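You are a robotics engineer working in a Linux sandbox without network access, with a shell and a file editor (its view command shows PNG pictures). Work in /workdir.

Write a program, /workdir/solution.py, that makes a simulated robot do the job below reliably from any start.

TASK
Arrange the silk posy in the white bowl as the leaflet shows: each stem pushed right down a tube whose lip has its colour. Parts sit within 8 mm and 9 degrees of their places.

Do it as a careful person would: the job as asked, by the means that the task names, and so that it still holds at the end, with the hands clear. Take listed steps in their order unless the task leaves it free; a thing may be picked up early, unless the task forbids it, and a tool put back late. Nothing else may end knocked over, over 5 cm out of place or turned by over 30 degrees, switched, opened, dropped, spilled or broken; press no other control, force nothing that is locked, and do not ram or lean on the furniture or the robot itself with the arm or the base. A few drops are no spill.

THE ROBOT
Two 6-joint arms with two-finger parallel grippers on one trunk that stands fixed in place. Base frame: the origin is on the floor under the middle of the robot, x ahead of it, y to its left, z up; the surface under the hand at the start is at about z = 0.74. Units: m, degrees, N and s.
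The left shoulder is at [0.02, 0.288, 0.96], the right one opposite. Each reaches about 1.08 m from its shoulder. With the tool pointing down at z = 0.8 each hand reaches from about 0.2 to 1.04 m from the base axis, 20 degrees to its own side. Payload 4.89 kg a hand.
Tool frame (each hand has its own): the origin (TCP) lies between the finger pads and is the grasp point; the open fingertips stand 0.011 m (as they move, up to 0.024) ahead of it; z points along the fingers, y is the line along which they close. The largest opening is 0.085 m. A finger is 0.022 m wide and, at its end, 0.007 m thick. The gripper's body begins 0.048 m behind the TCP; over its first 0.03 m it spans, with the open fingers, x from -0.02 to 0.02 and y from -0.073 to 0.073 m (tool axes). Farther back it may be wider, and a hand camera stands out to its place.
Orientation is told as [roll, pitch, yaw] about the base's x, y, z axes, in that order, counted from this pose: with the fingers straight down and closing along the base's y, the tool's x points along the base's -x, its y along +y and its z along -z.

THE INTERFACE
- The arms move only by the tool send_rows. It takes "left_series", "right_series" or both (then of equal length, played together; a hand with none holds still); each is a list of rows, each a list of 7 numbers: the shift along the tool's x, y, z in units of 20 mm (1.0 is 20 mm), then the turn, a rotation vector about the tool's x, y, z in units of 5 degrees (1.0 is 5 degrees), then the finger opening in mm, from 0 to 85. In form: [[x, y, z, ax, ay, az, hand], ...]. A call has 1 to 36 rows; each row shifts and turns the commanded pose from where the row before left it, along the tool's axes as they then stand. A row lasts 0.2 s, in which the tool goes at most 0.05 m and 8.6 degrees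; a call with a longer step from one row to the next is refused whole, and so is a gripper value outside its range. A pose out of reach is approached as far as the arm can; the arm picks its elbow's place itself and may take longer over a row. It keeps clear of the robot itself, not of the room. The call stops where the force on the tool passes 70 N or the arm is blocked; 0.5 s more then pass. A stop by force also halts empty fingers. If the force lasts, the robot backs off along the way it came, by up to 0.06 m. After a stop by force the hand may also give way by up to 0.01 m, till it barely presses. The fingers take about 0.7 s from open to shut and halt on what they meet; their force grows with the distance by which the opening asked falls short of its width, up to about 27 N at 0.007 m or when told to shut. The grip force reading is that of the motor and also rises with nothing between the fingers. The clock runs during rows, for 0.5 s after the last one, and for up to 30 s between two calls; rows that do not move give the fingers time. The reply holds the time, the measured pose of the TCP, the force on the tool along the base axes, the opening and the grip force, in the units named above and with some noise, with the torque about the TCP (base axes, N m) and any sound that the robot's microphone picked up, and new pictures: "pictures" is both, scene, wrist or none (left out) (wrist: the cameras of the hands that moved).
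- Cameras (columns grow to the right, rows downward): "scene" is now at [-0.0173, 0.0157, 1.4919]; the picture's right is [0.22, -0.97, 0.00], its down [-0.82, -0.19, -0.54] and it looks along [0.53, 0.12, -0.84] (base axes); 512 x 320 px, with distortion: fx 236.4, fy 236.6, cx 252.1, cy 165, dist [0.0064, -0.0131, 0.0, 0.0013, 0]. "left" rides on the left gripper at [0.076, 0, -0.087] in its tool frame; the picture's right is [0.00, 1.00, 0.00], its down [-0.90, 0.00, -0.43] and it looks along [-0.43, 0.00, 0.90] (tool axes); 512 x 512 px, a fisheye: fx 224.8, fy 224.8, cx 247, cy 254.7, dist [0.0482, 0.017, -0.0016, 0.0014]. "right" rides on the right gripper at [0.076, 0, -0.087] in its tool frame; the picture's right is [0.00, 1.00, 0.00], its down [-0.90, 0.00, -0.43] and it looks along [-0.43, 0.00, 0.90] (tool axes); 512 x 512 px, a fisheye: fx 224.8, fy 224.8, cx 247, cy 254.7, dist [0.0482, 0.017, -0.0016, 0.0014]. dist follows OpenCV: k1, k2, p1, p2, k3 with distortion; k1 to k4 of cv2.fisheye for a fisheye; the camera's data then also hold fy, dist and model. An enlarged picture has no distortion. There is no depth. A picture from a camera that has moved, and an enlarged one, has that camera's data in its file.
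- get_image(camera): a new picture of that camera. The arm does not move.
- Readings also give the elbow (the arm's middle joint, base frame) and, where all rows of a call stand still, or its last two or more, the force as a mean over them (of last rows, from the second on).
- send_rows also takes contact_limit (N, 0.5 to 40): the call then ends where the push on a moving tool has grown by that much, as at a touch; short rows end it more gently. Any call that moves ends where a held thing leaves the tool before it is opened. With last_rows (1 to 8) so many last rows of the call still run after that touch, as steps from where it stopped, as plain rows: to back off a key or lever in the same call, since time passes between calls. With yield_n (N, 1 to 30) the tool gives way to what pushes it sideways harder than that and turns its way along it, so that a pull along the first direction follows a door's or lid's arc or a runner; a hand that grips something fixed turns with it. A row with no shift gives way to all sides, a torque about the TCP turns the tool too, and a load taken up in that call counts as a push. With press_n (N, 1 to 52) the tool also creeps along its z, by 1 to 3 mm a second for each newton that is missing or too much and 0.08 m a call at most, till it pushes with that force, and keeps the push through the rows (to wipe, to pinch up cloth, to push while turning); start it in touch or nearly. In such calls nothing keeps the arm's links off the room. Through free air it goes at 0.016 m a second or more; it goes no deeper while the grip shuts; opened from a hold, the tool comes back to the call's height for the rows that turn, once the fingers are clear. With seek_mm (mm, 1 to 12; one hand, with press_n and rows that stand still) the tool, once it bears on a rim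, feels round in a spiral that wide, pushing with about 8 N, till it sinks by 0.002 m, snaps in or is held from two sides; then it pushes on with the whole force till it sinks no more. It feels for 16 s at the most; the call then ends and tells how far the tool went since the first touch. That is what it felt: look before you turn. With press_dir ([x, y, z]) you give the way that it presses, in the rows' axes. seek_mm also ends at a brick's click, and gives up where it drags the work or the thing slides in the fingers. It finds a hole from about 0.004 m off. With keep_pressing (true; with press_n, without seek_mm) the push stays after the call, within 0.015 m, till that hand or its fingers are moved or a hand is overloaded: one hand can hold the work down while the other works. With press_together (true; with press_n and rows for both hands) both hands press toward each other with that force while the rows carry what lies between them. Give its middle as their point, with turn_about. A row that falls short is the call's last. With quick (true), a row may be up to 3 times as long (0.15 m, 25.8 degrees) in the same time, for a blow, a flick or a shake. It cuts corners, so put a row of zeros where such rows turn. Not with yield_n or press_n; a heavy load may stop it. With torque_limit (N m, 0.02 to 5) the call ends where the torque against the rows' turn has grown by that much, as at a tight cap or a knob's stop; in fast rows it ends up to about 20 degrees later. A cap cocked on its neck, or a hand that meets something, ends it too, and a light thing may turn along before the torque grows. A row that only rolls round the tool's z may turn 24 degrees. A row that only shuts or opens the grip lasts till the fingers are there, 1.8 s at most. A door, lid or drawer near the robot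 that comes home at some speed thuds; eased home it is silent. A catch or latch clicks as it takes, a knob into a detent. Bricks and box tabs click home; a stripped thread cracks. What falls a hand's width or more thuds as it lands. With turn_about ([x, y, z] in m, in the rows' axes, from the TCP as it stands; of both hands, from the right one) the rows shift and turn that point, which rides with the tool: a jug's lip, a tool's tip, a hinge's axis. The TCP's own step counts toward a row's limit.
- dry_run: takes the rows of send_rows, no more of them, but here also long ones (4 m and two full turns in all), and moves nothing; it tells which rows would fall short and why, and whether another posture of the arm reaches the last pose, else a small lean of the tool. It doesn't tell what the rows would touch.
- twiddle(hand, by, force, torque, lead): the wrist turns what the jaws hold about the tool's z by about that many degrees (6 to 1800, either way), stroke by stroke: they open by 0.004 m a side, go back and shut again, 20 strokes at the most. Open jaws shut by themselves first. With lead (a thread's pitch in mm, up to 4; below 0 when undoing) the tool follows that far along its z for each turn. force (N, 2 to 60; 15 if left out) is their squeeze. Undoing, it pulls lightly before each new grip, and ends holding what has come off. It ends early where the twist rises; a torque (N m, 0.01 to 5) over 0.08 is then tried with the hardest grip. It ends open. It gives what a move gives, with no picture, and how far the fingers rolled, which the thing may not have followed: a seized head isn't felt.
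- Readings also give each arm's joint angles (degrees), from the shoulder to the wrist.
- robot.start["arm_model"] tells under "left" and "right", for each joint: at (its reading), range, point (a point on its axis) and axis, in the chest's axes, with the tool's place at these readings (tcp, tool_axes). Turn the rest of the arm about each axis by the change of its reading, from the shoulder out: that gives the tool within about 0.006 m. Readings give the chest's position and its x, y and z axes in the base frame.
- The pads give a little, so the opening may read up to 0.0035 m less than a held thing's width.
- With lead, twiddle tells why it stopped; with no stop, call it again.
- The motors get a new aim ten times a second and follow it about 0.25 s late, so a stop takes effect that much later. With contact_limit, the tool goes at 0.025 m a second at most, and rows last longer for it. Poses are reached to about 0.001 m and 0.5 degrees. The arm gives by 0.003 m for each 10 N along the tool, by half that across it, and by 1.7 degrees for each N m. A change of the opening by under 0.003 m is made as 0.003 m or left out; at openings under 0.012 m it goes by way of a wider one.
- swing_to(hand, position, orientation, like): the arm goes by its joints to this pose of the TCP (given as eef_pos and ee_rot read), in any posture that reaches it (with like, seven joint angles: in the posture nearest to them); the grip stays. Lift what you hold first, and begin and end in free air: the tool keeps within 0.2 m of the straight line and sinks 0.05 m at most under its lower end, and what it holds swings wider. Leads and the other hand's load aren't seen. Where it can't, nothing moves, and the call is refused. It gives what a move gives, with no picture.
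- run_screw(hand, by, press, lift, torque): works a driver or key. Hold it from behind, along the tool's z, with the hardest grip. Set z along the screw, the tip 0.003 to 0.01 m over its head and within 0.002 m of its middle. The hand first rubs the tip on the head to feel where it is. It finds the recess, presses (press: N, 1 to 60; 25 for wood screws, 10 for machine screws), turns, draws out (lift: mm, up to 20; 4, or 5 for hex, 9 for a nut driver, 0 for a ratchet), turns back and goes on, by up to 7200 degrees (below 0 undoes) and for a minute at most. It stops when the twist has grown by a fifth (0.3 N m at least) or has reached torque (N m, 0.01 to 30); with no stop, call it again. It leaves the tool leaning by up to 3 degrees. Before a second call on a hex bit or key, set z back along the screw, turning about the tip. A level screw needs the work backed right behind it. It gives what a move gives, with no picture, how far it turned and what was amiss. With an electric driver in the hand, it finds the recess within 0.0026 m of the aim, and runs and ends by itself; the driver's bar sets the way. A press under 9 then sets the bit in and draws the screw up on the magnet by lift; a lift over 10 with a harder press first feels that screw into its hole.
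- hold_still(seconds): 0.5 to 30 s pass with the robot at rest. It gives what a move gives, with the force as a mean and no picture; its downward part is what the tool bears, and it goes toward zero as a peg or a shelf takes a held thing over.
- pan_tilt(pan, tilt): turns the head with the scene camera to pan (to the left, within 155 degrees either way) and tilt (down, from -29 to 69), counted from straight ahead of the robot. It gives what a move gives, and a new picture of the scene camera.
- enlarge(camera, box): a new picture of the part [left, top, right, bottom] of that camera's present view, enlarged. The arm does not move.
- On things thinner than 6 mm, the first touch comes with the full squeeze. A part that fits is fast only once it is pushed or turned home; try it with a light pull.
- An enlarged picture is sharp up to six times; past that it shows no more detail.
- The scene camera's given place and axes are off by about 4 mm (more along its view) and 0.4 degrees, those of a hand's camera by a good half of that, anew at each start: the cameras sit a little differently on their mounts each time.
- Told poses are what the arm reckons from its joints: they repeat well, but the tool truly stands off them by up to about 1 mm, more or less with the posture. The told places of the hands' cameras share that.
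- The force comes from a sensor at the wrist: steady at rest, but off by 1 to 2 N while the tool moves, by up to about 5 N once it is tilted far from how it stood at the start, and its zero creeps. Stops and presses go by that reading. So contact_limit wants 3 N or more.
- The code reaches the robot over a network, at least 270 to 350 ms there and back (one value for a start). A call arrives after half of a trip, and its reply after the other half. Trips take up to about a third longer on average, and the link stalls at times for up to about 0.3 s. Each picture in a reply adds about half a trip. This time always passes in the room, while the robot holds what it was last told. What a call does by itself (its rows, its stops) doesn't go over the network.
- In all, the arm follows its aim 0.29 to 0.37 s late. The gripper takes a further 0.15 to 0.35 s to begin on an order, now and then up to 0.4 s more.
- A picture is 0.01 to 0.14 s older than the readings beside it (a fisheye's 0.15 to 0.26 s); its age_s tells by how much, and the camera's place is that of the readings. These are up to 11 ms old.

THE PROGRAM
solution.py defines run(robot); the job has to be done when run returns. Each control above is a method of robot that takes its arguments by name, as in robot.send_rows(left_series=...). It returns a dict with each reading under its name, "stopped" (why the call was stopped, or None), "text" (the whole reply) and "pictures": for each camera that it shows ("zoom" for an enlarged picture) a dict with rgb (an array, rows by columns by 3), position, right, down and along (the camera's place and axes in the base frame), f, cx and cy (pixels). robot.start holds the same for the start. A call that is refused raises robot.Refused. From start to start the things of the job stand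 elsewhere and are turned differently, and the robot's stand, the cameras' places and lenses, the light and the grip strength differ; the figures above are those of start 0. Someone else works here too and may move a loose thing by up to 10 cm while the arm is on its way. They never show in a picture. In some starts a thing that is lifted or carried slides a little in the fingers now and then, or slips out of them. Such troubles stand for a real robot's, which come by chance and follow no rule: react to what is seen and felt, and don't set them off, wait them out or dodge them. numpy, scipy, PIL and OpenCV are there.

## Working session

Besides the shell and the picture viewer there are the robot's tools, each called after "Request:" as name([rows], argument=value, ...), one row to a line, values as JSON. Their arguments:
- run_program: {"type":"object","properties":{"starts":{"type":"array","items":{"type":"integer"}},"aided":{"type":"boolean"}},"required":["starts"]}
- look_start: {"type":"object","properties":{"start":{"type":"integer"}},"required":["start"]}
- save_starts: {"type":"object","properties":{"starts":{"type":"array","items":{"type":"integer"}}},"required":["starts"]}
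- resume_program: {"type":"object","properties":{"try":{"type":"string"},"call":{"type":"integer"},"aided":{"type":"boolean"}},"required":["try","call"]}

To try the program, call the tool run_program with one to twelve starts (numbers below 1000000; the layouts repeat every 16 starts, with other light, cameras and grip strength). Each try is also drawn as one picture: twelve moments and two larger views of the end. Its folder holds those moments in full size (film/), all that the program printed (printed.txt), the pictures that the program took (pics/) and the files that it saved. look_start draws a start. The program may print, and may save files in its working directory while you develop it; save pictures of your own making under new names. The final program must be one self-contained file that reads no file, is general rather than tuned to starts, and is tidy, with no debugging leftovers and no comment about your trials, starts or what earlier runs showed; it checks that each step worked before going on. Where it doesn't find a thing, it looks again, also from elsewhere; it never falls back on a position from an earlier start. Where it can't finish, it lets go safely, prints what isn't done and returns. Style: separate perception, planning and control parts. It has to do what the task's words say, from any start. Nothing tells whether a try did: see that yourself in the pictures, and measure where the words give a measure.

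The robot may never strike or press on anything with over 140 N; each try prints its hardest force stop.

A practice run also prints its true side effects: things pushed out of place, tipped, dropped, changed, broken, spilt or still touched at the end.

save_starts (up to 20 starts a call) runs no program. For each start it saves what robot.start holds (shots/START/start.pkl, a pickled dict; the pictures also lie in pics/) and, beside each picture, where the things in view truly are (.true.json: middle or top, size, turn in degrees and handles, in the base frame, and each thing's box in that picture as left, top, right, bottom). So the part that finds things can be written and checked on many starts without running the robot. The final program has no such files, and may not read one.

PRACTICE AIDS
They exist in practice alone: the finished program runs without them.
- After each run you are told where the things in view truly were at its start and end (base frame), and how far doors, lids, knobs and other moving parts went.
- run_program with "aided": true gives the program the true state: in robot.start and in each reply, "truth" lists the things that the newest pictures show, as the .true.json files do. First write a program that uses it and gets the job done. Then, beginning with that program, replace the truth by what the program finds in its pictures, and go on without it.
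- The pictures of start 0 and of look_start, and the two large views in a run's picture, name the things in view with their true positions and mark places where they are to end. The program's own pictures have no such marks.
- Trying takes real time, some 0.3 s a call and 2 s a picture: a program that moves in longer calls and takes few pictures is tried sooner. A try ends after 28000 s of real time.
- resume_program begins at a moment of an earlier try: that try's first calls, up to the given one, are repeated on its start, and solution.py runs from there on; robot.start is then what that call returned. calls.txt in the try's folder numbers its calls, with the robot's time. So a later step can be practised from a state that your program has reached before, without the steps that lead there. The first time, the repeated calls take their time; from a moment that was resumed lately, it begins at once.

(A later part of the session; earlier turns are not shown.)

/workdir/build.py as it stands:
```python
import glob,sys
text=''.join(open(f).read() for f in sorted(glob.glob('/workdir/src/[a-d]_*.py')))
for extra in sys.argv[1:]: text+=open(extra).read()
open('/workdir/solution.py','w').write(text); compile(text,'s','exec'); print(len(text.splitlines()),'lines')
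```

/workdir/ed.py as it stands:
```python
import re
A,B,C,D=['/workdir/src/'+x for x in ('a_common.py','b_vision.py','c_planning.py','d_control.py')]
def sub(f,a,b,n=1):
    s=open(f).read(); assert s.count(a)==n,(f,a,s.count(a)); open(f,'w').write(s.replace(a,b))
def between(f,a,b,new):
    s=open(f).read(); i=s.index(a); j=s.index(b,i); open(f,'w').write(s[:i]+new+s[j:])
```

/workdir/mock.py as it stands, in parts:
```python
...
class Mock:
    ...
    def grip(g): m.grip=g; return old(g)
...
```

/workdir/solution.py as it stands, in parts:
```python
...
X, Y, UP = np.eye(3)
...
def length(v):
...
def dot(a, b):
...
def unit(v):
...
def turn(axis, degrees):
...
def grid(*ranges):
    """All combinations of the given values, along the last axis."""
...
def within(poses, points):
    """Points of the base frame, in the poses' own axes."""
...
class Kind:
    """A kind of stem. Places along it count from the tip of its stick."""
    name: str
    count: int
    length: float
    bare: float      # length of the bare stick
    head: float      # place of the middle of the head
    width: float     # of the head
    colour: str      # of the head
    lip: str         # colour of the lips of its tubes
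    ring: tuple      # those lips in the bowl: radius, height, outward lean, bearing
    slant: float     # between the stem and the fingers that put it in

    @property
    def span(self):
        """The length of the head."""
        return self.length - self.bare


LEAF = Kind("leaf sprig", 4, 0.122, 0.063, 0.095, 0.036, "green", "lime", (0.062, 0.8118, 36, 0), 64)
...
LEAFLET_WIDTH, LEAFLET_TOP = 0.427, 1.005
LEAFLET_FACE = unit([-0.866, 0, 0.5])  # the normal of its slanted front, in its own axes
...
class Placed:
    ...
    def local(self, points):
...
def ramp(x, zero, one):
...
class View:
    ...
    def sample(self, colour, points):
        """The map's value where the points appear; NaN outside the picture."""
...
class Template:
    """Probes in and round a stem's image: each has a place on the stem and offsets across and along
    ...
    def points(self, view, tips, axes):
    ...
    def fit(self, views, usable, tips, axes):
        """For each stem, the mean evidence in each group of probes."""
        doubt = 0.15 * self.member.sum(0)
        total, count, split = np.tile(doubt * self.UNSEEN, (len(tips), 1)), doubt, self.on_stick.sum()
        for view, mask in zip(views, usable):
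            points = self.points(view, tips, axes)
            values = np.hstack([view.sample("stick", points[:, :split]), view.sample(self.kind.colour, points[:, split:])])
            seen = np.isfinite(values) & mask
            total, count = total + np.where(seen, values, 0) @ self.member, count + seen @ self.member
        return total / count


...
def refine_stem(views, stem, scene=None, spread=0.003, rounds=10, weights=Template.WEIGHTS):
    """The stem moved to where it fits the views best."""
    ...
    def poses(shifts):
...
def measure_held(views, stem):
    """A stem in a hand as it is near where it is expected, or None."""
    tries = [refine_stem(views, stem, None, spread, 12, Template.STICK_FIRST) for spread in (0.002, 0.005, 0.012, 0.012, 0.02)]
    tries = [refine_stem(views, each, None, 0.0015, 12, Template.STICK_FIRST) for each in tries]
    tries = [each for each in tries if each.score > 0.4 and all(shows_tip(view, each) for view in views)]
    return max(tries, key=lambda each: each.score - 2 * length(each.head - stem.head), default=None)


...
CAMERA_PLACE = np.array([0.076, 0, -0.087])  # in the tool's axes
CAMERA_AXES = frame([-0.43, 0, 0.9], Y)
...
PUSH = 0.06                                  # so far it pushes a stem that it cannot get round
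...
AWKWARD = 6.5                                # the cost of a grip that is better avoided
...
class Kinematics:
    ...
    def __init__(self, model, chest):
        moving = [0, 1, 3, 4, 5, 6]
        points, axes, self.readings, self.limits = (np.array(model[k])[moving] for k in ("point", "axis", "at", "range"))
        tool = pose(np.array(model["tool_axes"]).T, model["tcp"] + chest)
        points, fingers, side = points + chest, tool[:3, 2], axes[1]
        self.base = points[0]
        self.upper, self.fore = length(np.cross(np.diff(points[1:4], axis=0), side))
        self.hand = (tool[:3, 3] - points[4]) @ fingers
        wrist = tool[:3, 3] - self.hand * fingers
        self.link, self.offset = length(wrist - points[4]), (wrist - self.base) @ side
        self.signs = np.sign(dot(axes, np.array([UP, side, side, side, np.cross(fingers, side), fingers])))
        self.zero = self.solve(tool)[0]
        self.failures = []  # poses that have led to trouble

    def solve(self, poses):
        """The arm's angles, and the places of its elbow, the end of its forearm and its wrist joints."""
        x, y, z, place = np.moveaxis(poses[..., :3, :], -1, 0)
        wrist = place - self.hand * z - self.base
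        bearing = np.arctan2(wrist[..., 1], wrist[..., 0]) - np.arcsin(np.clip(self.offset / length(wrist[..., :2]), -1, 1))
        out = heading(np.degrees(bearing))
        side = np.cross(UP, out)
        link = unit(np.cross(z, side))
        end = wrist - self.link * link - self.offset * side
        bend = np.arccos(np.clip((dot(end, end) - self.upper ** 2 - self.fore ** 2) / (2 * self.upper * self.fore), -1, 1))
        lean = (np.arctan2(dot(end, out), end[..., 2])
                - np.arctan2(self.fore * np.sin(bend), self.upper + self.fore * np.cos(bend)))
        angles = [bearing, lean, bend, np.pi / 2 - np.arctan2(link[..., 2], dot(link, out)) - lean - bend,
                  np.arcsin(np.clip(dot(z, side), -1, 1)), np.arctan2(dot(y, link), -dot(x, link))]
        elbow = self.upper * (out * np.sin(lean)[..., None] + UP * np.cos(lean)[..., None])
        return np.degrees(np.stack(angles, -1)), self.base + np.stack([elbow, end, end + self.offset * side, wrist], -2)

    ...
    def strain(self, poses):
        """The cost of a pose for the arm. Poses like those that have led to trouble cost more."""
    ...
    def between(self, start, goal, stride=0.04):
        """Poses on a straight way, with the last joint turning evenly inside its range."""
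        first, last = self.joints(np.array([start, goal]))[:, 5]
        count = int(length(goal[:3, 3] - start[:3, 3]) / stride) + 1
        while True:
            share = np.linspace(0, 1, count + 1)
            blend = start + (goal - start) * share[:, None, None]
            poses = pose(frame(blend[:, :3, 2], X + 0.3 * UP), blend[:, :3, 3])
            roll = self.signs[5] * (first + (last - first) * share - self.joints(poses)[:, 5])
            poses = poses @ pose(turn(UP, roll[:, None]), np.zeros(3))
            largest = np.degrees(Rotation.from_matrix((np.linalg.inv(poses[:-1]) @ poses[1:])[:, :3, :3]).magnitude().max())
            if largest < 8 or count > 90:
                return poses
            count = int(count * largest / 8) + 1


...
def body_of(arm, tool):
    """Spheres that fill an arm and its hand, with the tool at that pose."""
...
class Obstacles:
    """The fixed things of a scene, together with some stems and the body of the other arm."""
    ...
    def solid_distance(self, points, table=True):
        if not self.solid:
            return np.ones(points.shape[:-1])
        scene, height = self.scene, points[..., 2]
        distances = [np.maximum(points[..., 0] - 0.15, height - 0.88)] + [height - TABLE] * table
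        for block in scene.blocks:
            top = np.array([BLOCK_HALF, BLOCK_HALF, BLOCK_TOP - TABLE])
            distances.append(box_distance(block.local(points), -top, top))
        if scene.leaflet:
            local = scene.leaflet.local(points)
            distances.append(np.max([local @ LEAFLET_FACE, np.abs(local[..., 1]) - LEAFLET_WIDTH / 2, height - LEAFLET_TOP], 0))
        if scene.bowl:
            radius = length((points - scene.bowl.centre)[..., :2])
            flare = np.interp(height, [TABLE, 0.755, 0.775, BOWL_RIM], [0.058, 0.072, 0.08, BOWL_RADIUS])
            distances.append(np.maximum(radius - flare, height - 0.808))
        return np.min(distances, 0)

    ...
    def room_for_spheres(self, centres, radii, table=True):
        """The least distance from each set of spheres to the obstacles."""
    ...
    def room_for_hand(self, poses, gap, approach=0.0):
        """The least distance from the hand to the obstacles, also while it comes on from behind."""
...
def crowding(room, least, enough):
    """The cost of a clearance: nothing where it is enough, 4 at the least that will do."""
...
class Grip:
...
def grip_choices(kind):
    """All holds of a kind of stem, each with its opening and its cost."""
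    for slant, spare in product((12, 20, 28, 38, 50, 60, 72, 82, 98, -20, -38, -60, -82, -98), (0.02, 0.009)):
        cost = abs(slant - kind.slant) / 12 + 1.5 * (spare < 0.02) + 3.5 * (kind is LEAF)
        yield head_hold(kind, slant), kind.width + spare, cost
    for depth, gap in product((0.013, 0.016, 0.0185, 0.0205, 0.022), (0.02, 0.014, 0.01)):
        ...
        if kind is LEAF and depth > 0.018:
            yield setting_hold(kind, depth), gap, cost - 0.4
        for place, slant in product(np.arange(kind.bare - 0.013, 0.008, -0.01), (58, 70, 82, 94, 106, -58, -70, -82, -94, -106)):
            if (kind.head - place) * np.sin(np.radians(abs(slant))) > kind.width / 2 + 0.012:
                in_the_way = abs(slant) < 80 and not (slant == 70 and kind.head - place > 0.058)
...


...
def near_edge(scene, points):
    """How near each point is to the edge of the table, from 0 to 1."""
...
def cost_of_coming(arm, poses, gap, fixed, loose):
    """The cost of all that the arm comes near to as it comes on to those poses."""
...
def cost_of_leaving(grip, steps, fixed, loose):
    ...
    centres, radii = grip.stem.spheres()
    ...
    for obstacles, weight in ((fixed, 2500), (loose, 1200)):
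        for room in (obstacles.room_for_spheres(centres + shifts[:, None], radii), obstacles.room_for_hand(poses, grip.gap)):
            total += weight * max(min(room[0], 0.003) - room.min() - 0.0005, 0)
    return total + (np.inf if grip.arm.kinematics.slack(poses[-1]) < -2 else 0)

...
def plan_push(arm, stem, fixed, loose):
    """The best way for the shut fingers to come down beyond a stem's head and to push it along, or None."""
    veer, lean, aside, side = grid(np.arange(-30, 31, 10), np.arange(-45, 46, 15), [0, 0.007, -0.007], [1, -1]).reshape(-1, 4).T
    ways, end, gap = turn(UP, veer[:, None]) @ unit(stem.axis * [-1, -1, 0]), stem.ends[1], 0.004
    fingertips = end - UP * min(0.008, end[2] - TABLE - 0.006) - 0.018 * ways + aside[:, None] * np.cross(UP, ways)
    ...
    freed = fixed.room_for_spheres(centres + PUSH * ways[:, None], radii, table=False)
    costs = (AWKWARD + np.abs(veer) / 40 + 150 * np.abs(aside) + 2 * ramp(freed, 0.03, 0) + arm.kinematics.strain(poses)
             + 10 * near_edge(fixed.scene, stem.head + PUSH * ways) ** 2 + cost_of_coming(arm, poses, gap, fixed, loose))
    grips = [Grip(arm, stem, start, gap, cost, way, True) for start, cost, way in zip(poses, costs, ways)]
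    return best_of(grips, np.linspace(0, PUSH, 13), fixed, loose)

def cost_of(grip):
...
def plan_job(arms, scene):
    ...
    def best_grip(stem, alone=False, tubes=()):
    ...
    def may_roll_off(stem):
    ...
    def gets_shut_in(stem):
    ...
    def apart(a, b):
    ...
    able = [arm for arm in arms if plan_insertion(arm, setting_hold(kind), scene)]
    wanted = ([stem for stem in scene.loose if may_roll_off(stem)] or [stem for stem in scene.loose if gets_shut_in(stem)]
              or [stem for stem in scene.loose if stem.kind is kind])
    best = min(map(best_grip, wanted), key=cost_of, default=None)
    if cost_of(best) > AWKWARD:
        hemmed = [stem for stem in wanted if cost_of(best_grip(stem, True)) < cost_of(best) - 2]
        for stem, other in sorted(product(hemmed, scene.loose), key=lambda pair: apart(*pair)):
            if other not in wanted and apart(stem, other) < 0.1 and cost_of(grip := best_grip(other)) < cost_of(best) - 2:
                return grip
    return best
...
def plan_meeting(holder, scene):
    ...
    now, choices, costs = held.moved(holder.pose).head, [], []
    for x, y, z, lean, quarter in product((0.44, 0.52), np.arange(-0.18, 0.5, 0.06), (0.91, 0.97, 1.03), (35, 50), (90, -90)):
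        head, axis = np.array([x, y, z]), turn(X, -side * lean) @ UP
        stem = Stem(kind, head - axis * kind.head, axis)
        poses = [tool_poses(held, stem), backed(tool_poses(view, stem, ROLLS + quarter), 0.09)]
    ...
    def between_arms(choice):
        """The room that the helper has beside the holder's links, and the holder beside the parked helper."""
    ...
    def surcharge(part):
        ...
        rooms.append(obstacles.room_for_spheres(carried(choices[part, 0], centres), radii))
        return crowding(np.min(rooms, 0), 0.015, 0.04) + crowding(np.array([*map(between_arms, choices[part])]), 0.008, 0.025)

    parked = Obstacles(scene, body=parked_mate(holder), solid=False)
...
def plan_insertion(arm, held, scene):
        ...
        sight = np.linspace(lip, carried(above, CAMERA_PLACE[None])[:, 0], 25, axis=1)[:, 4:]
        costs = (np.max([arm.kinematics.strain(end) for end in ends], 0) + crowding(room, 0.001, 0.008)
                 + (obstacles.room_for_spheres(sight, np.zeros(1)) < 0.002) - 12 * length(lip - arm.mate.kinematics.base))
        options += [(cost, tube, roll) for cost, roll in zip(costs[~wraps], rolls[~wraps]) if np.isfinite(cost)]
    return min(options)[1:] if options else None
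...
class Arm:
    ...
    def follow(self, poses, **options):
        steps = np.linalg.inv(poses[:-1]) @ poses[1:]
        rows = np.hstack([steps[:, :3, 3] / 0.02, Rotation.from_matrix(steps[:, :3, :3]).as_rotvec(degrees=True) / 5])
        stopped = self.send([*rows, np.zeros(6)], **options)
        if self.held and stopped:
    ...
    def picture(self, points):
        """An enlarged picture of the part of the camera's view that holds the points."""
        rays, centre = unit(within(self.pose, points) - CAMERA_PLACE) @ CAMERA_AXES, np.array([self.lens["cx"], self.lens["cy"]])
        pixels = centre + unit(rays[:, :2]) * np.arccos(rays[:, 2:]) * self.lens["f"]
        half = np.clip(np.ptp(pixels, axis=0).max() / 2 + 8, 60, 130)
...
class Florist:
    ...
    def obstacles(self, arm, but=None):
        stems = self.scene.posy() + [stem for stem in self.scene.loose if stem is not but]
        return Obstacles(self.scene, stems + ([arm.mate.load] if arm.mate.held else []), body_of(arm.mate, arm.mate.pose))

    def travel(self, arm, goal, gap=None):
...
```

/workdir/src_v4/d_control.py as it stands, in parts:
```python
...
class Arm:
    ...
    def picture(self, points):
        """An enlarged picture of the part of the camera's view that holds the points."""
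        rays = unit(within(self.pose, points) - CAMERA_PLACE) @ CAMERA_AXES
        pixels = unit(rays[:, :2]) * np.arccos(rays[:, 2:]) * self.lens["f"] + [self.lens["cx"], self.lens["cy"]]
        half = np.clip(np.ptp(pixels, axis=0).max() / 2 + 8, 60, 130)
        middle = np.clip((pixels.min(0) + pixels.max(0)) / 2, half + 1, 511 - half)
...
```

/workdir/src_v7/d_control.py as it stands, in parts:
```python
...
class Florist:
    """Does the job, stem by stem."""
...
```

```bash
cd /workdir && cat > e8.py <<'EOF'
from ed import *
sub(A,'''
    @property
    def span(self):
        """The length of the head."""
        return self.length - self.bare
''','')
sub(B,'''            values = np.hstack([view.sample("stick", points[:, :split]), view.sample(self.kind.colour, points[:, split:])])
''','''            values = np.hstack([view.sample("stick", points[:, :split]),
                                view.sample(self.kind.colour, points[:, split:])])
''')
sub(B,'''    tries = [refine_stem(views, stem, None, spread, 12, Template.STICK_FIRST) for spread in (0.002, 0.005, 0.012, 0.012, 0.02)]
''','''    spreads = (0.002, 0.005, 0.012, 0.012, 0.02)
    tries = [refine_stem(views, stem, None, spread, 12, Template.STICK_FIRST) for spread in spreads]
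''')
sub(C,'''        points, axes, self.readings, self.limits = (np.array(model[k])[moving] for k in ("point", "axis", "at", "range"))
''','''        points, axes = np.array(model["point"])[moving], np.array(model["axis"])[moving]
        self.readings, self.limits = np.array(model["at"])[moving], np.array(model["range"])[moving]
''')
sub(C,'''        bearing = np.arctan2(wrist[..., 1], wrist[..., 0]) - np.arcsin(np.clip(self.offset / length(wrist[..., :2]), -1, 1))
''','''        bearing = (np.arctan2(wrist[..., 1], wrist[..., 0])
                   - np.arcsin(np.clip(self.offset / length(wrist[..., :2]), -1, 1)))
''')
sub(C,'''        bend = np.arccos(np.clip((dot(end, end) - self.upper ** 2 - self.fore ** 2) / (2 * self.upper * self.fore), -1, 1))
''','''        cosine = (dot(end, end) - self.upper ** 2 - self.fore ** 2) / (2 * self.upper * self.fore)
        bend = np.arccos(np.clip(cosine, -1, 1))
''')
sub(C,'''            largest = np.degrees(Rotation.from_matrix((np.linalg.inv(poses[:-1]) @ poses[1:])[:, :3, :3]).magnitude().max())
''','''            steps = np.linalg.inv(poses[:-1]) @ poses[1:]
            largest = np.degrees(Rotation.from_matrix(steps[:, :3, :3]).magnitude().max())
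''')
sub(C,'''            distances.append(np.max([local @ LEAFLET_FACE, np.abs(local[..., 1]) - LEAFLET_WIDTH / 2, height - LEAFLET_TOP], 0))
''','''            beside = np.abs(local[..., 1]) - LEAFLET_WIDTH / 2
            distances.append(np.max([local @ LEAFLET_FACE, beside, height - LEAFLET_TOP], 0))
''')
sub(C,'''        for place, slant in product(np.arange(kind.bare - 0.013, 0.008, -0.01), (58, 70, 82, 94, 106, -58, -70, -82, -94, -106)):
''','''        places = np.arange(kind.bare - 0.013, 0.008, -0.01)
        for place, slant in product(places, (58, 70, 82, 94, 106, -58, -70, -82, -94, -106)):
''')
sub(C,'''        for room in (obstacles.room_for_spheres(centres + shifts[:, None], radii), obstacles.room_for_hand(poses, grip.gap)):
''','''        for room in (obstacles.room_for_spheres(centres + shifts[:, None], radii),
                     obstacles.room_for_hand(poses, grip.gap)):
''')
sub(C,'''    veer, lean, aside, side = grid(np.arange(-30, 31, 10), np.arange(-45, 46, 15), [0, 0.007, -0.007], [1, -1]).reshape(-1, 4).T
''','''    choices = grid(np.arange(-30, 31, 10), np.arange(-45, 46, 15), [0, 0.007, -0.007], [1, -1])
    veer, lean, aside, side = choices.reshape(-1, 4).T
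''')
sub(C,'''    costs = (AWKWARD + np.abs(veer) / 40 + 150 * np.abs(aside) + 2 * ramp(freed, 0.03, 0) + arm.kinematics.strain(poses)
             + 10 * near_edge(fixed.scene, stem.head + PUSH * ways) ** 2 + cost_of_coming(arm, poses, gap, fixed, loose))
''','''    costs = (AWKWARD + np.abs(veer) / 40 + 150 * np.abs(aside) + 2 * ramp(freed, 0.03, 0)
             + arm.kinematics.strain(poses) + 10 * near_edge(fixed.scene, stem.head + PUSH * ways) ** 2
             + cost_of_coming(arm, poses, gap, fixed, loose))
''')
sub(C,'''    wanted = ([stem for stem in scene.loose if may_roll_off(stem)] or [stem for stem in scene.loose if gets_shut_in(stem)]
              or [stem for stem in scene.loose if stem.kind is kind])
''','''    wanted = ([stem for stem in scene.loose if may_roll_off(stem)]
              or [stem for stem in scene.loose if gets_shut_in(stem)]
              or [stem for stem in scene.loose if stem.kind is kind])
''')
sub(C,'''            if other not in wanted and apart(stem, other) < 0.1 and cost_of(grip := best_grip(other)) < cost_of(best) - 2:
''','''            is_in_the_way = other not in wanted and apart(stem, other) < 0.1
            if is_in_the_way and cost_of(grip := best_grip(other)) < cost_of(best) - 2:
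''')
sub(C,'''    for x, y, z, lean, quarter in product((0.44, 0.52), np.arange(-0.18, 0.5, 0.06), (0.91, 0.97, 1.03), (35, 50), (90, -90)):
        head, axis = np.array([x, y, z]), turn(X, -side * lean) @ UP
''','''    places = product((0.44, 0.52), np.arange(-0.18, 0.5, 0.06), (0.91, 0.97, 1.03))
    for (x, y, z), lean, quarter in product(places, (35, 50), (90, -90)):
        head, axis = np.array([x, y, z]), turn(X, -side * lean) @ UP
''')
sub(C,'''        return crowding(np.min(rooms, 0), 0.015, 0.04) + crowding(np.array([*map(between_arms, choices[part])]), 0.008, 0.025)
''','''        apart = np.array([between_arms(choice) for choice in choices[part]])
        return crowding(np.min(rooms, 0), 0.015, 0.04) + crowding(apart, 0.008, 0.025)
''')
sub(C,'''        costs = (np.max([arm.kinematics.strain(end) for end in ends], 0) + crowding(room, 0.001, 0.008)
                 + (obstacles.room_for_spheres(sight, np.zeros(1)) < 0.002) - 12 * length(lip - arm.mate.kinematics.base))
''','''        blind = obstacles.room_for_spheres(sight, np.zeros(1)) < 0.002
        costs = (np.max([arm.kinematics.strain(end) for end in ends], 0) + crowding(room, 0.001, 0.008)
                 + blind - 12 * length(lip - arm.mate.kinematics.base))
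''')
sub(D,'''        rays, centre = unit(within(self.pose, points) - CAMERA_PLACE) @ CAMERA_AXES, np.array([self.lens["cx"], self.lens["cy"]])
''','''        rays = unit(within(self.pose, points) - CAMERA_PLACE) @ CAMERA_AXES
        centre = np.array([self.lens["cx"], self.lens["cy"]])
''')
sub(D,'''        return Obstacles(self.scene, stems + ([arm.mate.load] if arm.mate.held else []), body_of(arm.mate, arm.mate.pose))
''','''        stems += [arm.mate.load] if arm.mate.held else []
        return Obstacles(self.scene, stems, body_of(arm.mate, arm.mate.pose))
''')
EOF
python3 e8.py && awk 'length > 120 {print FILENAME": "FNR": "length}' src/*.py; grep -n "\.span" src/*.py hook*.py verify.py mock.py; python3 build.py; python3 -m pyflakes solution.py 2>&1 | head; export OMP_NUM_THREADS=1; (timeout 500 python3 mock.py 1 | tail -5) & (timeout 500 python3 mock.py 12 | tail -5) & wait
```

```text
1890 lines
python3.13: No module named pyflakes
12 True filled 17 robot t 1587 calls 808 cpu 72
1 True filled 17 robot t 1513 calls 764 cpu 100
```

```bash
cd /workdir && cat mock.py && cat build.py && cat verify.py
```

```text
import dev
from dev import *
class Mock:
    class Refused(Exception): pass
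    def __init__(s,n):
        s.start=pickle.load(open(f'/workdir/shots/{n}/start.pkl','rb')); s.rep={k:v for k,v in s.start.items() if k.startswith(('left','right'))}; s.t=0; s.n=0; s.gap={'left':.085,'right':.085}
    def send_rows(s,**k):
        s.n+=1; side='left' if 'left_series' in k else 'right'; rows=np.array(k[side+'_series']); a=s.F.arms[side=='right']; P=a.pose.copy(); stopped=None
        assert len(rows)<=36 and length(rows[:,:3]).max()*.02<=.05 and length(rows[:,3:6]).max()*5<=8.6 and 0<=rows[0,6]<=85,rows
        for r in rows:
            P=P@pose(Rotation.from_rotvec(r[3:6]*5,degrees=True).as_matrix(),r[:3]*.02); s.t+=.2 if 'contact_limit' not in k else max(.2,length(r[:3])*.02/.025)
            if a.held and 'contact_limit' in k and min(length(a.held.moved(P).tip-s.F.scene.bowl.seated(i).tip) for i in range(17))<.001: stopped='touch'; break
        s.t+=.8; s.rep[side+'_eef_pos']=P[:3,3].round(4); s.rep[side+'_ee_rot']=Rotation.from_matrix(P[:3,:3]@np.diag([-1,1,-1.])).as_euler('xyz',degrees=True).round(1)
        g=rows[0,6]/1000
        if g>0: s.gap[side]=g
        elif not a.held and s.gap[side]>0.005: s.gap[side]=.0044 if s.gap[side]<.021 else s.grip.stem.kind.width
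        s.rep[side+'_finger_gap']=s.gap[side]; return dict(s.rep,stopped=stopped,t=s.t)
    def hold_still(s,seconds): s.n+=1; s.t+=1; return dict(s.rep,stopped=None,t=s.t)
    def enlarge(s,camera,box):
        s.n+=1; s.t+=.5; assert 0<=min(box) and max(box)<=512,box
        a=s.F.arms[camera=='right']; R=a.pose[:3,:3]@CAMERA_AXES
        return dict(pictures=dict(zoom=dict(rgb=np.zeros((512,512,3),np.uint8),position=carried(a.pose,CAMERA_PLACE[None])[0],right=R[:,0],down=R[:,1],along=R[:,2],f=400,cx=256,cy=400)))
def go(n):
    m=Mock(n); F=m.F=Florist(m); sc,d=scene_of(n); t0=time.time(); first=[1]
    def stock():
        F.survey()
        if first: vars(F.scene).update(vars(sc)); F.calibrated=True; first.pop()
    F.take_stock=stock; old=F.reach
    def grip(g): m.grip=g; return old(g)
    F.reach=grip
    dev.measure_stem=lambda v,x,sc:x; dev.measure_held=lambda v,x:x; dev.refine_bowl=lambda v,b:b; dev.colour_cast=lambda p:np.zeros(2); dev.has_shifted=lambda *a:False; dev.is_seated=lambda *a:True
    r=F.arrange(); F.withdraw(); print(n,r,'filled',len(F.scene.filled),'robot t',round(m.t),'calls',m.n,'cpu',round(time.time()-t0))
if __name__=='__main__':
    for n in map(int,sys.argv[1:]): go(n)
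import glob,sys
text=''.join(open(f).read() for f in sorted(glob.glob('/workdir/src/[a-d]_*.py')))
for extra in sys.argv[1:]: text+=open(extra).read()
open('/workdir/solution.py','w').write(text); compile(text,'s','exec'); print(len(text.splitlines()),'lines')
"""Offline check of a finished try: measures the heads of the red and the pink roses in its last pictures."""
from ev import *
import os
def pics(run):
    ns=sorted(int(f.split('_')[0]) for f in os.listdir(f'runs/{run}/pics') if f.endswith('zoom.png')); 
    def get(n):
        d=json.load(open(f'runs/{run}/pics/{n:03d}_zoom.json')); d['rgb']=cv2.imread(f'runs/{run}/pics/{n:03d}_zoom.png')[...,::-1].copy(); return d
    return [get(n) for n in ns[:12]],[get(n) for n in ns[-5:]]
def check(run):
    first,last=pics(run); cams=[Camera(cast=colour_cast(first[:6])),Camera(cast=colour_cast(first[6:]))]
    b=search_bowl([View(p,cams[i//6]) for i,p in enumerate(first)])
    best=None
    for cam in cams:
        V=[View(p,cam) for p in last]; B0=Bowl(0,0,0)
        H={k.colour:np.array([B0.seated(i).head for i,t in enumerate(TUBES) if t[0] is k]) for k in KINDS[1:]}
        ball=np.vstack([np.eye(3),-np.eye(3)])
        sc=lambda P:sum(evidence(V,c,placed_points(P,(h[:,None]+ball*(.005 if c=='purple' else .014)).reshape(-1,3))).mean(1) for c,h in H.items())
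        p,s=maximise(sc,[b.x,b.y,b.yaw],[.01,.01,8],12)
        if best is None or s>best[0]: best=s,Bowl(*p),V
    s,b,V=best; out=[]
    for i in range(12,17):
        st=b.seated(i); k=st.kind; others=[b.seated(j).head for j in range(8,17) if j!=i]; ring=heading(np.arange(0,360,15))
        R=[]
        for v in V:
            pl=frame(st.head-v.place,v.axes[:,0]); r=ring@pl.T; pts=st.head+r*(k.width/2+.004)
            vis=np.ones(len(r),bool)
            for o in others: vis&=length(np.cross(o-v.place,unit(pts-v.place)))>.027
            R.append((v,r[vis]))
        def f(D): return np.nanmean(np.hstack([v.sample(k.colour,st.head+D[:,None,:3]+r*(D[:,None,3:]-dd))-v.sample(k.colour,st.head+D[:,None,:3]+r*(D[:,None,3:]+dd)) for v,r in R if len(r) for dd in (.002,.004,.006)]),1)
        d,q=maximise(f,[0,0,0,k.width/2],[.005]*3+[.002],16); rad,d=d[3],d[:3]; out.append(f"{k.name[:3]} {length(np.cross(d,st.axis))*1000:.1f},{d@st.axis*1000:+.1f} r{rad*1000:.0f}")
    print(run,np.round([b.x,b.y],3),*out,sep=' | ')
    return last
if __name__=='__main__':
    ims=[]
    for run in sorted(os.path.basename(f) for a in sys.argv[1:] for f in glob.glob(f'runs/{a}*')):
        L=check(run)
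        for p in (L[0],L[1]): im=gam(p['rgb'][...,::-1]).copy(); cv2.putText(im,run,(5,30),0,1,(0,255,255),2); ims.append(im)
    sheet(ims,4,'/tmp/ends.png',384)
```

```bash
cd /workdir && cat > t37.py <<'EOF'
import sys, dev, mock
from dev import *
mode=sys.argv[1]
if mode=='noplace':
    dev.plan_put_down=lambda arm,scene: None
    dev.plan_insertion_old=dev.plan_insertion
    dev.Florist.push_home=lambda s,a,b,c: False
elif mode=='noinsert':
    dev.PATIENCE=2
    dev.Florist.push_home=lambda s,a,b,c: False
mock.go(int(sys.argv[2]))
EOF
export OMP_NUM_THREADS=1; (timeout 560 python3 t37.py noplace 3 2>&1 | sort | uniq -c | tail -12) & (timeout 560 python3 t37.py noinsert 4 2>&1 | sort | uniq -c| tail -12) & wait
```

```text
      1 3 False filled 0 robot t 265 calls 119 cpu 10
      1 Looking again: the leaf sprig does not go into its tube.
     47 Looking again: there is no free place for the leaf sprig.
      1 4 True filled 0 robot t 2486 calls 1281 cpu 95
      2 Looking again: the cream rose does not go into its tube.
      2 Looking again: the lavender stem does not go into its tube.
      2 Looking again: the leaf sprig does not go into its tube.
      2 Looking again: the pink rose does not go into its tube.
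      2 Looking again: the red rose does not go into its tube.
```

```bash
cd /workdir && python3 build.py && cp solution.py final_a.py && md5sum solution.py && grep -n "truth\|open(\|pickle" solution.py
```

```text
1890 lines
9f54a2ac4704b76f50c529b2f08edb3c  solution.py
```

Request:
run_program(starts=[48,49,50,51,52,53,54,55])

```text
start 48: the program ran to its end; ended at 2189 s after 1007 calls; force stops 0; side effects: none; picture: runs/034_start48/film.png
truly, at the start (base frame, m): posy bowl middle [0.503, 0.174, 0.779], turned -90.0 degrees; leaf sprig middle [0.344, 0.222, 0.75], turned 133.0 degrees; leaf sprig middle [0.577, -0.219, 0.775], turned -174.0 degrees; leaf sprig middle [0.35, 0.568, 0.75], turned 140.0 degrees; leaf sprig middle [0.557, -0.27, 0.75], turned 66.0 degrees; lavender stem middle [0.391, 0.394, 0.808], turned -90.0 degrees; lavender stem middle [0.419, -0.201, 0.808], turned -12.0 degrees; lavender stem middle [0.463, 0.544, 0.808], turned 90.0 degrees; lavender stem middle [0.519, -0.071, 0.808], turned 168.0 degrees; cream rose middle [0.592, 0.315, 0.752], turned 35.0 degrees; cream rose middle [0.553, 0.035, 0.752], turned 71.0 degrees; cream rose middle [0.317, 0.518, 0.748], turned 43.0 degrees; cream rose middle [0.6, -0.154, 0.769], turned 144.0 degrees; pink rose middle [0.53, 0.662, 0.751], turned -92.0 degrees; pink rose middle [0.373, 0.067, 0.752], turned -159.0 degrees; pink rose middle [0.615, 0.42, 0.751], turned 55.0 degrees
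truly, at the end (base frame, m): posy bowl middle [0.502, 0.173, 0.779], turned -90.0 degrees; leaf sprig middle [0.584, 0.176, 0.835], turned 58.0 degrees; leaf sprig middle [0.505, 0.255, 0.836], turned 23.0 degrees; leaf sprig middle [0.42, 0.171, 0.836], turned -116.0 degrees; leaf sprig middle [0.504, 0.091, 0.835], turned -32.0 degrees; lavender stem middle [0.438, 0.237, 0.834], turned 158.0 degrees; lavender stem middle [0.566, 0.109, 0.834], turned 51.0 degrees; lavender stem middle [0.566, 0.238, 0.834], turned -180.0 degrees; lavender stem middle [0.438, 0.109, 0.834], turned -180.0 degrees; cream rose middle [0.544, 0.131, 0.844], turned -22.0 degrees; cream rose middle [0.459, 0.131, 0.844], turned 177.0 degrees; cream rose middle [0.46, 0.215, 0.844], turned 102.0 degrees; cream rose middle [0.544, 0.216, 0.844], turned -38.0 degrees; pink rose middle [0.502, 0.134, 0.856], turned 156.0 degrees; pink rose middle [0.462, 0.174, 0.856], turned 32.0 degrees; pink rose middle [0.542, 0.172, 0.856], turned -54.0 degrees
Looking again: the leaf sprig has slipped out of the left hand.
Looking again: the leaf sprig has slipped out of the right hand.
Looking again: the left hand has not got the pink rose.
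Looking again: the pink rose has slipped out of the left hand.
Looking again: the pink rose has slipped out of the left hand.
Looking again: the pink rose has slipped out of the left hand.
The posy is arranged.

start 49: the program ran to its end; ended at 2108 s after 908 calls; force stops 0; side effects: none; picture: runs/034_start49/film.png
truly, at the start (base frame, m): posy bowl middle [0.518, 0.148, 0.779], turned -88.0 degrees; leaf sprig middle [0.336, 0.267, 0.75], turned 122.0 degrees; leaf sprig middle [0.352, 0.105, 0.75], turned -74.0 degrees; leaf sprig middle [0.345, 0.437, 0.75], turned -174.0 degrees; leaf sprig middle [0.394, -0.268, 0.75], turned 20.0 degrees; lavender stem middle [0.391, 0.394, 0.808], turned -90.0 degrees; lavender stem middle [0.436, -0.178, 0.808], turned 2.0 degrees; lavender stem middle [0.463, 0.544, 0.808], turned 90.0 degrees; lavender stem middle [0.501, -0.028, 0.808], turned -178.0 degrees; cream rose middle [0.552, 0.289, 0.752], turned 117.0 degrees; cream rose middle [0.364, 0.021, 0.751], turned -6.0 degrees; cream rose middle [0.339, 0.568, 0.75], turned -61.0 degrees; cream rose middle [0.319, -0.153, 0.752], turned -17.0 degrees; pink rose middle [0.695, 0.473, 0.752], turned 163.0 degrees; pink rose middle [0.549, 0.015, 0.751], turned 77.0 degrees; pink rose middle [0.376, 0.635, 0.752], turned 120.0 degrees
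truly, at the end (base frame, m): posy bowl middle [0.519, 0.149, 0.779], turned -87.0 degrees; leaf sprig middle [0.513, 0.23, 0.836], turned 159.0 degrees; leaf sprig middle [0.436, 0.147, 0.835], turned 124.0 degrees; leaf sprig middle [0.525, 0.067, 0.836], turned -4.0 degrees; leaf sprig middle [0.601, 0.155, 0.835], turned 62.0 degrees; lavender stem middle [0.58, 0.216, 0.834], turned -177.0 degrees; lavender stem middle [0.458, 0.081, 0.834], turned -37.0 degrees; lavender stem middle [0.451, 0.209, 0.834], turned -87.0 degrees; lavender stem middle [0.587, 0.088, 0.834], turned 54.0 degrees; cream rose middle [0.479, 0.105, 0.844], turned -56.0 degrees; cream rose middle [0.475, 0.189, 0.844], turned -47.0 degrees; cream rose middle [0.563, 0.108, 0.844], turned -51.0 degrees; cream rose middle [0.559, 0.193, 0.844], turned -173.0 degrees; pink rose middle [0.521, 0.109, 0.856], turned -41.0 degrees; pink rose middle [0.517, 0.188, 0.856], turned -58.0 degrees; pink rose middle [0.559, 0.15, 0.856], turned 82.0 degrees
Looking again: the left hand has not got the leaf sprig.
The posy is arranged.

start 50: the program ran to its end; ended at 1969 s after 803 calls; force stops 1, the hardest at 70 N; side effects: none; picture: runs/034_start50/film.png
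truly, at the start (base frame, m): posy bowl middle [0.553, 0.174, 0.779], turned -90.0 degrees; leaf sprig middle [0.695, 0.235, 0.75], turned 84.0 degrees; leaf sprig middle [0.697, -0.119, 0.75], turned 137.0 degrees; leaf sprig middle [0.482, 0.646, 0.75], turned 59.0 degrees; leaf sprig middle [0.404, -0.31, 0.75], turned 21.0 degrees; lavender stem middle [0.441, 0.394, 0.808], turned -90.0 degrees; lavender stem middle [0.442, -0.195, 0.808], turned 0.0 degrees; lavender stem middle [0.513, 0.544, 0.808], turned 90.0 degrees; lavender stem middle [0.512, -0.047, 0.808], turned 180.0 degrees; cream rose middle [0.695, 0.401, 0.751], turned -84.0 degrees; cream rose middle [0.623, -0.041, 0.751], turned 11.0 degrees; cream rose middle [0.402, 0.166, 0.751], turned -165.0 degrees; cream rose middle [0.698, 0.075, 0.751], turned 9.0 degrees; pink rose middle [0.585, 0.304, 0.751], turned -65.0 degrees; pink rose middle [0.416, -0.023, 0.752], turned 140.0 degrees; pink rose middle [0.469, 0.31, 0.751], turned -75.0 degrees
truly, at the end (base frame, m): posy bowl middle [0.553, 0.173, 0.779], turned -89.0 degrees; leaf sprig middle [0.557, 0.091, 0.836], turned -24.0 degrees; leaf sprig middle [0.47, 0.17, 0.835], turned -119.0 degrees; leaf sprig middle [0.55, 0.256, 0.835], turned 142.0 degrees; leaf sprig middle [0.635, 0.177, 0.836], turned 77.0 degrees; lavender stem middle [0.616, 0.238, 0.834], turned 70.0 degrees; lavender stem middle [0.618, 0.11, 0.834], turned 52.0 degrees; lavender stem middle [0.487, 0.237, 0.834], turned -89.0 degrees; lavender stem middle [0.49, 0.108, 0.834], turned 52.0 degrees; cream rose middle [0.596, 0.132, 0.844], turned -36.0 degrees; cream rose middle [0.511, 0.216, 0.844], turned -53.0 degrees; cream rose middle [0.511,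 0.131, 0.844], turned 80.0 degrees; cream rose middle [0.594, 0.216, 0.844], turned -112.0 degrees; pink rose middle [0.513, 0.174, 0.856], turned 172.0 degrees; pink rose middle [0.554, 0.134, 0.856], turned 144.0 degrees; pink rose middle [0.593, 0.174, 0.856], turned -132.0 degrees
Looking again: the right hand cannot bring the pink rose to a tube.
The posy is arranged.

start 51: the program ran to its end; ended at 1910 s after 854 calls; force stops 0; side effects: none; picture: runs/034_start51/film.png
truly, at the start (base frame, m): posy bowl middle [0.579, 0.108, 0.779], turned 114.0 degrees; leaf sprig middle [0.651, 0.299, 0.75], turned -89.0 degrees; leaf sprig middle [0.409, 0.248, 0.75], turned -151.0 degrees; leaf sprig middle [0.612, 0.397, 0.75], turned -173.0 degrees; leaf sprig middle [0.317, -0.2, 0.747], turned 49.0 degrees; lavender stem middle [0.391, 0.344, 0.808], turned -90.0 degrees; lavender stem middle [0.392, -0.245, 0.808], turned 0.0 degrees; lavender stem middle [0.463, 0.494, 0.808], turned 90.0 degrees; lavender stem middle [0.462, -0.097, 0.808], turned 180.0 degrees; cream rose middle [0.469, 0.264, 0.752], turned -7.0 degrees; cream rose middle [0.656, -0.124, 0.752], turned -137.0 degrees; cream rose middle [0.396, 0.602, 0.751], turned 144.0 degrees; cream rose middle [0.43, -0.342, 0.752], turned 75.0 degrees; pink rose middle [0.439, 0.237, 0.759], turned 112.0 degrees; pink rose middle [0.397, 0.098, 0.752], turned -28.0 degrees; pink rose middle [0.632, 0.554, 0.751], turned -139.0 degrees
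truly, at the end (base frame, m): posy bowl middle [0.579, 0.108, 0.779], turned 114.0 degrees; leaf sprig middle [0.614, 0.034, 0.836], turned 5.0 degrees; leaf sprig middle [0.504, 0.072, 0.835], turned -97.0 degrees; leaf sprig middle [0.653, 0.144, 0.836], turned 93.0 degrees; leaf sprig middle [0.545, 0.184, 0.835], turned 112.0 degrees; lavender stem middle [0.494, 0.141, 0.834], turned 149.0 degrees; lavender stem middle [0.547, 0.023, 0.834], turned -15.0 degrees; lavender stem middle [0.611, 0.193, 0.834], turned 23.0 degrees; lavender stem middle [0.663, 0.075, 0.834], turned 149.0 degrees; cream rose middle [0.557, 0.052, 0.844], turned -40.0 degrees; cream rose middle [0.6, 0.164, 0.844], turned -102.0 degrees; cream rose middle [0.634, 0.087, 0.844], turned -53.0 degrees; cream rose middle [0.523, 0.13, 0.844], turned -38.0 degrees; pink rose middle [0.615, 0.124, 0.856], turned -30.0 degrees; pink rose middle [0.543, 0.092, 0.856], turned -175.0 degrees; pink rose middle [0.595, 0.072, 0.856], turned -7.0 degrees
Looking again: the pink rose has slipped out of the left hand.
The posy is arranged.

start 52: the program ran to its end; ended at 1777 s after 774 calls; force stops 0; side effects: none; picture: runs/034_start52/film.png
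truly, at the start (base frame, m): posy bowl middle [0.596, 0.117, 0.779], turned -132.0 degrees; leaf sprig middle [0.376, 0.441, 0.75], turned -11.0 degrees; leaf sprig middle [0.517, -0.327, 0.75], turned 73.0 degrees; leaf sprig middle [0.382, 0.332, 0.75], turned -13.0 degrees; leaf sprig middle [0.381, 0.071, 0.75], turned 77.0 degrees; lavender stem middle [0.441, 0.344, 0.808], turned -90.0 degrees; lavender stem middle [0.442, -0.245, 0.808], turned 0.0 degrees; lavender stem middle [0.513, 0.494, 0.808], turned 90.0 degrees; lavender stem middle [0.512, -0.097, 0.808], turned 180.0 degrees; cream rose middle [0.398, 0.173, 0.751], turned 82.0 degrees; cream rose middle [0.423, -0.012, 0.751], turned 2.0 degrees; cream rose middle [0.629, 0.301, 0.752], turned 88.0 degrees; cream rose middle [0.392, -0.285, 0.752], turned -178.0 degrees; pink rose middle [0.624, 0.542, 0.751], turned 33.0 degrees; pink rose middle [0.372, -0.103, 0.752], turned 1.0 degrees; pink rose middle [0.532, 0.592, 0.752], turned -128.0 degrees
truly, at the end (base frame, m): posy bowl middle [0.596, 0.116, 0.779], turned -132.0 degrees; leaf sprig middle [0.532, 0.169, 0.835], turned -163.0 degrees; leaf sprig middle [0.648, 0.179, 0.836], turned 117.0 degrees; leaf sprig middle [0.543, 0.053, 0.835], turned -73.0 degrees; leaf sprig middle [0.655, 0.059, 0.835], turned -100.0 degrees; lavender stem middle [0.686, 0.122, 0.834], turned 134.0 degrees; lavender stem middle [0.601, 0.026, 0.834], turned -27.0 degrees; lavender stem middle [0.505, 0.111, 0.834], turned 139.0 degrees; lavender stem middle [0.59, 0.207, 0.834], turned -20.0 degrees; cream rose middle [0.599, 0.057, 0.844], turned -69.0 degrees; cream rose middle [0.593, 0.176, 0.844], turned -53.0 degrees; cream rose middle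 [0.655, 0.12, 0.844], turned -31.0 degrees; cream rose middle [0.536, 0.113, 0.844], turned 7.0 degrees; pink rose middle [0.622, 0.146, 0.856], turned 6.0 degrees; pink rose middle [0.566, 0.143, 0.856], turned -90.0 degrees; pink rose middle [0.625, 0.089, 0.856], turned 39.0 degrees
The posy is arranged.

start 53: the program ran to its end; ended at 2281 s after 978 calls; force stops 0; side effects: none; picture: runs/034_start53/film.png
truly, at the start (base frame, m): posy bowl middle [0.553, 0.174, 0.779], turned -90.0 degrees; leaf sprig middle [0.417, 0.241, 0.75], turned -21.0 degrees; leaf sprig middle [0.387, -0.023, 0.748], turned 81.0 degrees; leaf sprig middle [0.509, 0.323, 0.75], turned 71.0 degrees; leaf sprig middle [0.65, 0.028, 0.75], turned -9.0 degrees; lavender stem middle [0.441, 0.394, 0.808], turned -90.0 degrees; lavender stem middle [0.442, -0.195, 0.808], turned 0.0 degrees; lavender stem middle [0.513, 0.544, 0.808], turned 90.0 degrees; lavender stem middle [0.512, -0.047, 0.808], turned 180.0 degrees; cream rose middle [0.627, 0.337, 0.751], turned 9.0 degrees; cream rose middle [0.703, 0.009, 0.751], turned 2.0 degrees; cream rose middle [0.665, 0.458, 0.751], turned -35.0 degrees; cream rose middle [0.384, -0.182, 0.752], turned -16.0 degrees; pink rose middle [0.42, 0.339, 0.752], turned -144.0 degrees; pink rose middle [0.454, 0.042, 0.751], turned -92.0 degrees; pink rose middle [0.53, 0.667, 0.751], turned 141.0 degrees
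truly, at the end (base frame, m): posy bowl middle [0.551, 0.173, 0.779], turned -92.0 degrees; leaf sprig middle [0.469, 0.174, 0.835], turned -123.0 degrees; leaf sprig middle [0.55, 0.091, 0.835], turned -61.0 degrees; leaf sprig middle [0.552, 0.256, 0.835], turned 147.0 degrees; leaf sprig middle [0.634, 0.173, 0.835], turned 57.0 degrees; lavender stem middle [0.618, 0.235, 0.834], turned 87.0 degrees; lavender stem middle [0.614, 0.107, 0.834], turned 49.0 degrees; lavender stem middle [0.489, 0.24, 0.834], turned -92.0 degrees; lavender stem middle [0.485, 0.111, 0.834], turned 53.0 degrees; cream rose middle [0.592, 0.129, 0.844], turned -7.0 degrees; cream rose middle [0.595, 0.215, 0.844], turned -178.0 degrees; cream rose middle [0.508, 0.133, 0.844], turned 121.0 degrees; cream rose middle [0.511, 0.217, 0.844], turned -29.0 degrees; pink rose middle [0.55, 0.134, 0.856], turned -120.0 degrees; pink rose middle [0.512, 0.175, 0.856], turned 43.0 degrees; pink rose middle [0.591, 0.172, 0.856], turned 40.0 degrees
Looking again: the leaf sprig has slipped out of the left hand.
Looking again: the left hand has not got the pink rose.
Looking again: the pink rose has slipped out of the left hand.
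The posy is arranged.

start 54: the program ran to its end; ended at 2094 s after 881 calls; force stops 0; side effects: none; picture: runs/034_start54/film.png
truly, at the start (base frame, m): posy bowl middle [0.536, 0.135, 0.779], turned 12.0 degrees; leaf sprig middle [0.325, 0.593, 0.748], turned -77.0 degrees; leaf sprig middle [0.392, -0.027, 0.801], turned 57.0 degrees; leaf sprig middle [0.636, 0.503, 0.75], turned -152.0 degrees; leaf sprig middle [0.479, -0.316, 0.75], turned -13.0 degrees; lavender stem middle [0.391, 0.394, 0.808], turned -90.0 degrees; lavender stem middle [0.392, -0.195, 0.808], turned 0.0 degrees; lavender stem middle [0.463, 0.544, 0.808], turned 90.0 degrees; lavender stem middle [0.462, -0.047, 0.808], turned 180.0 degrees; cream rose middle [0.441, 0.623, 0.752], turned -40.0 degrees; cream rose middle [0.569, -0.193, 0.752], turned 2.0 degrees; cream rose middle [0.557, 0.456, 0.774], turned -42.0 degrees; cream rose middle [0.317, 0.067, 0.747], turned 88.0 degrees; pink rose middle [0.542, 0.303, 0.751], turned -6.0 degrees; pink rose middle [0.374, -0.256, 0.752], turned 69.0 degrees; pink rose middle [0.713, 0.41, 0.751], turned 52.0 degrees
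truly, at the end (base frame, m): posy bowl middle [0.536, 0.135, 0.779], turned 12.0 degrees; leaf sprig middle [0.555, 0.055, 0.836], turned -8.0 degrees; leaf sprig middle [0.459, 0.119, 0.838], turned 2.0 degrees; leaf sprig middle [0.616, 0.155, 0.836], turned 80.0 degrees; leaf sprig middle [0.516, 0.215, 0.835], turned 161.0 degrees; lavender stem middle [0.46, 0.184, 0.834], turned -81.0 degrees; lavender stem middle [0.487, 0.059, 0.834], turned -52.0 degrees; lavender stem middle [0.585, 0.212, 0.834], turned -168.0 degrees; lavender stem middle [0.612, 0.086, 0.834], turned -117.0 degrees; cream rose middle [0.586, 0.102, 0.844], turned -39.0 degrees; cream rose middle [0.486, 0.167, 0.844], turned -116.0 degrees; cream rose middle [0.503, 0.085, 0.844], turned -132.0 degrees; cream rose middle [0.569, 0.185, 0.844], turned -132.0 degrees; pink rose middle [0.497, 0.128, 0.856], turned 138.0 degrees; pink rose middle [0.527, 0.174, 0.856], turned -72.0 degrees; pink rose middle [0.544, 0.096, 0.856], turned -123.0 degrees
Looking again: the cream rose does not go into its tube.
The posy is arranged.

start 55: the program ran to its end; ended at 2108 s after 875 calls; force stops 0; side effects: none; picture: runs/034_start55/film.png
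truly, at the start (base frame, m): posy bowl middle [0.57, 0.149, 0.779], turned -81.0 degrees; leaf sprig middle [0.711, 0.554, 0.752], turned -164.0 degrees; leaf sprig middle [0.375, -0.263, 0.75], turned -126.0 degrees; leaf sprig middle [0.393, 0.285, 0.75], turned 64.0 degrees; leaf sprig middle [0.45, -0.318, 0.75], turned 154.0 degrees; lavender stem middle [0.391, 0.394, 0.808], turned -90.0 degrees; lavender stem middle [0.42, -0.237, 0.808], turned 5.0 degrees; lavender stem middle [0.463, 0.544, 0.808], turned 90.0 degrees; lavender stem middle [0.476, -0.084, 0.808], turned -177.0 degrees; cream rose middle [0.456, 0.317, 0.751], turned 97.0 degrees; cream rose middle [0.511, -0.075, 0.78], turned -25.0 degrees; cream rose middle [0.328, 0.541, 0.751], turned -3.0 degrees; cream rose middle [0.389, 0.088, 0.752], turned 116.0 degrees; pink rose middle [0.498, 0.231, 0.751], turned 160.0 degrees; pink rose middle [0.323, -0.023, 0.751], turned -2.0 degrees; pink rose middle [0.626, 0.289, 0.752], turned -80.0 degrees
truly, at the end (base frame, m): posy bowl middle [0.569, 0.149, 0.779], turned -81.0 degrees; leaf sprig middle [0.554, 0.23, 0.836], turned -177.0 degrees; leaf sprig middle [0.489, 0.134, 0.836], turned -87.0 degrees; leaf sprig middle [0.65, 0.165, 0.835], turned 68.0 degrees; leaf sprig middle [0.579, 0.067, 0.835], turned -140.0 degrees; lavender stem middle [0.495, 0.203, 0.834], turned -90.0 degrees; lavender stem middle [0.643, 0.096, 0.834], turned 61.0 degrees; lavender stem middle [0.622, 0.223, 0.834], turned -170.0 degrees; lavender stem middle [0.515, 0.076, 0.834], turned 175.0 degrees; cream rose middle [0.617, 0.114, 0.844], turned -44.0 degrees; cream rose middle [0.52, 0.184, 0.844], turned -119.0 degrees; cream rose middle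 [0.534, 0.101, 0.844], turned -72.0 degrees; cream rose middle [0.603, 0.198, 0.844], turned -117.0 degrees; pink rose middle [0.498, 0.231, 0.751], turned 160.0 degrees; pink rose middle [0.562, 0.188, 0.856], turned -30.0 degrees; pink rose middle [0.576, 0.11, 0.856], turned -164.0 degrees
Looking again: the right hand has not got the leaf sprig.
Looking again: the right hand has not reached its goal.
Looking again: the right hand has not reached its goal.
Looking again: the left hand has not reached its goal.
Looking again: the left hand has not reached its goal.
Looking again: the left hand has not reached its goal.
Looking again: the left hand has not reached its goal.
Looking again: the left hand has not reached its goal.
Looking again: the left hand has not reached its goal.
Looking again: the left hand has not reached its goal.
Looking again: the left hand has not reached its goal.
Looking again: the left hand has not reached its goal.
Looking again: the left hand has not reached its goal.
Looking again: the left hand has not reached its goal.
Looking again: the left hand has not reached its goal.
Looking again: the left hand has not reached its goal.
Looking again: the left hand has not reached its goal.
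Looking again: the left hand has not reached its goal.
Looking again: the left hand has not reached its goal.
Looking again: the left hand has not reached its goal.
Looking again: the left hand has not reached its goal.
Looking again: the left hand has not reached its goal.
Looking again: the left hand has not reached its goal.
Looking again: the left hand has not reached its goal.
Looking again: the left hand has not reached its goal.
While withdrawing: the left hand has not reached its goal.
Not done: 1 x pink rose, 1 x red rose, the last check of the posy.
```

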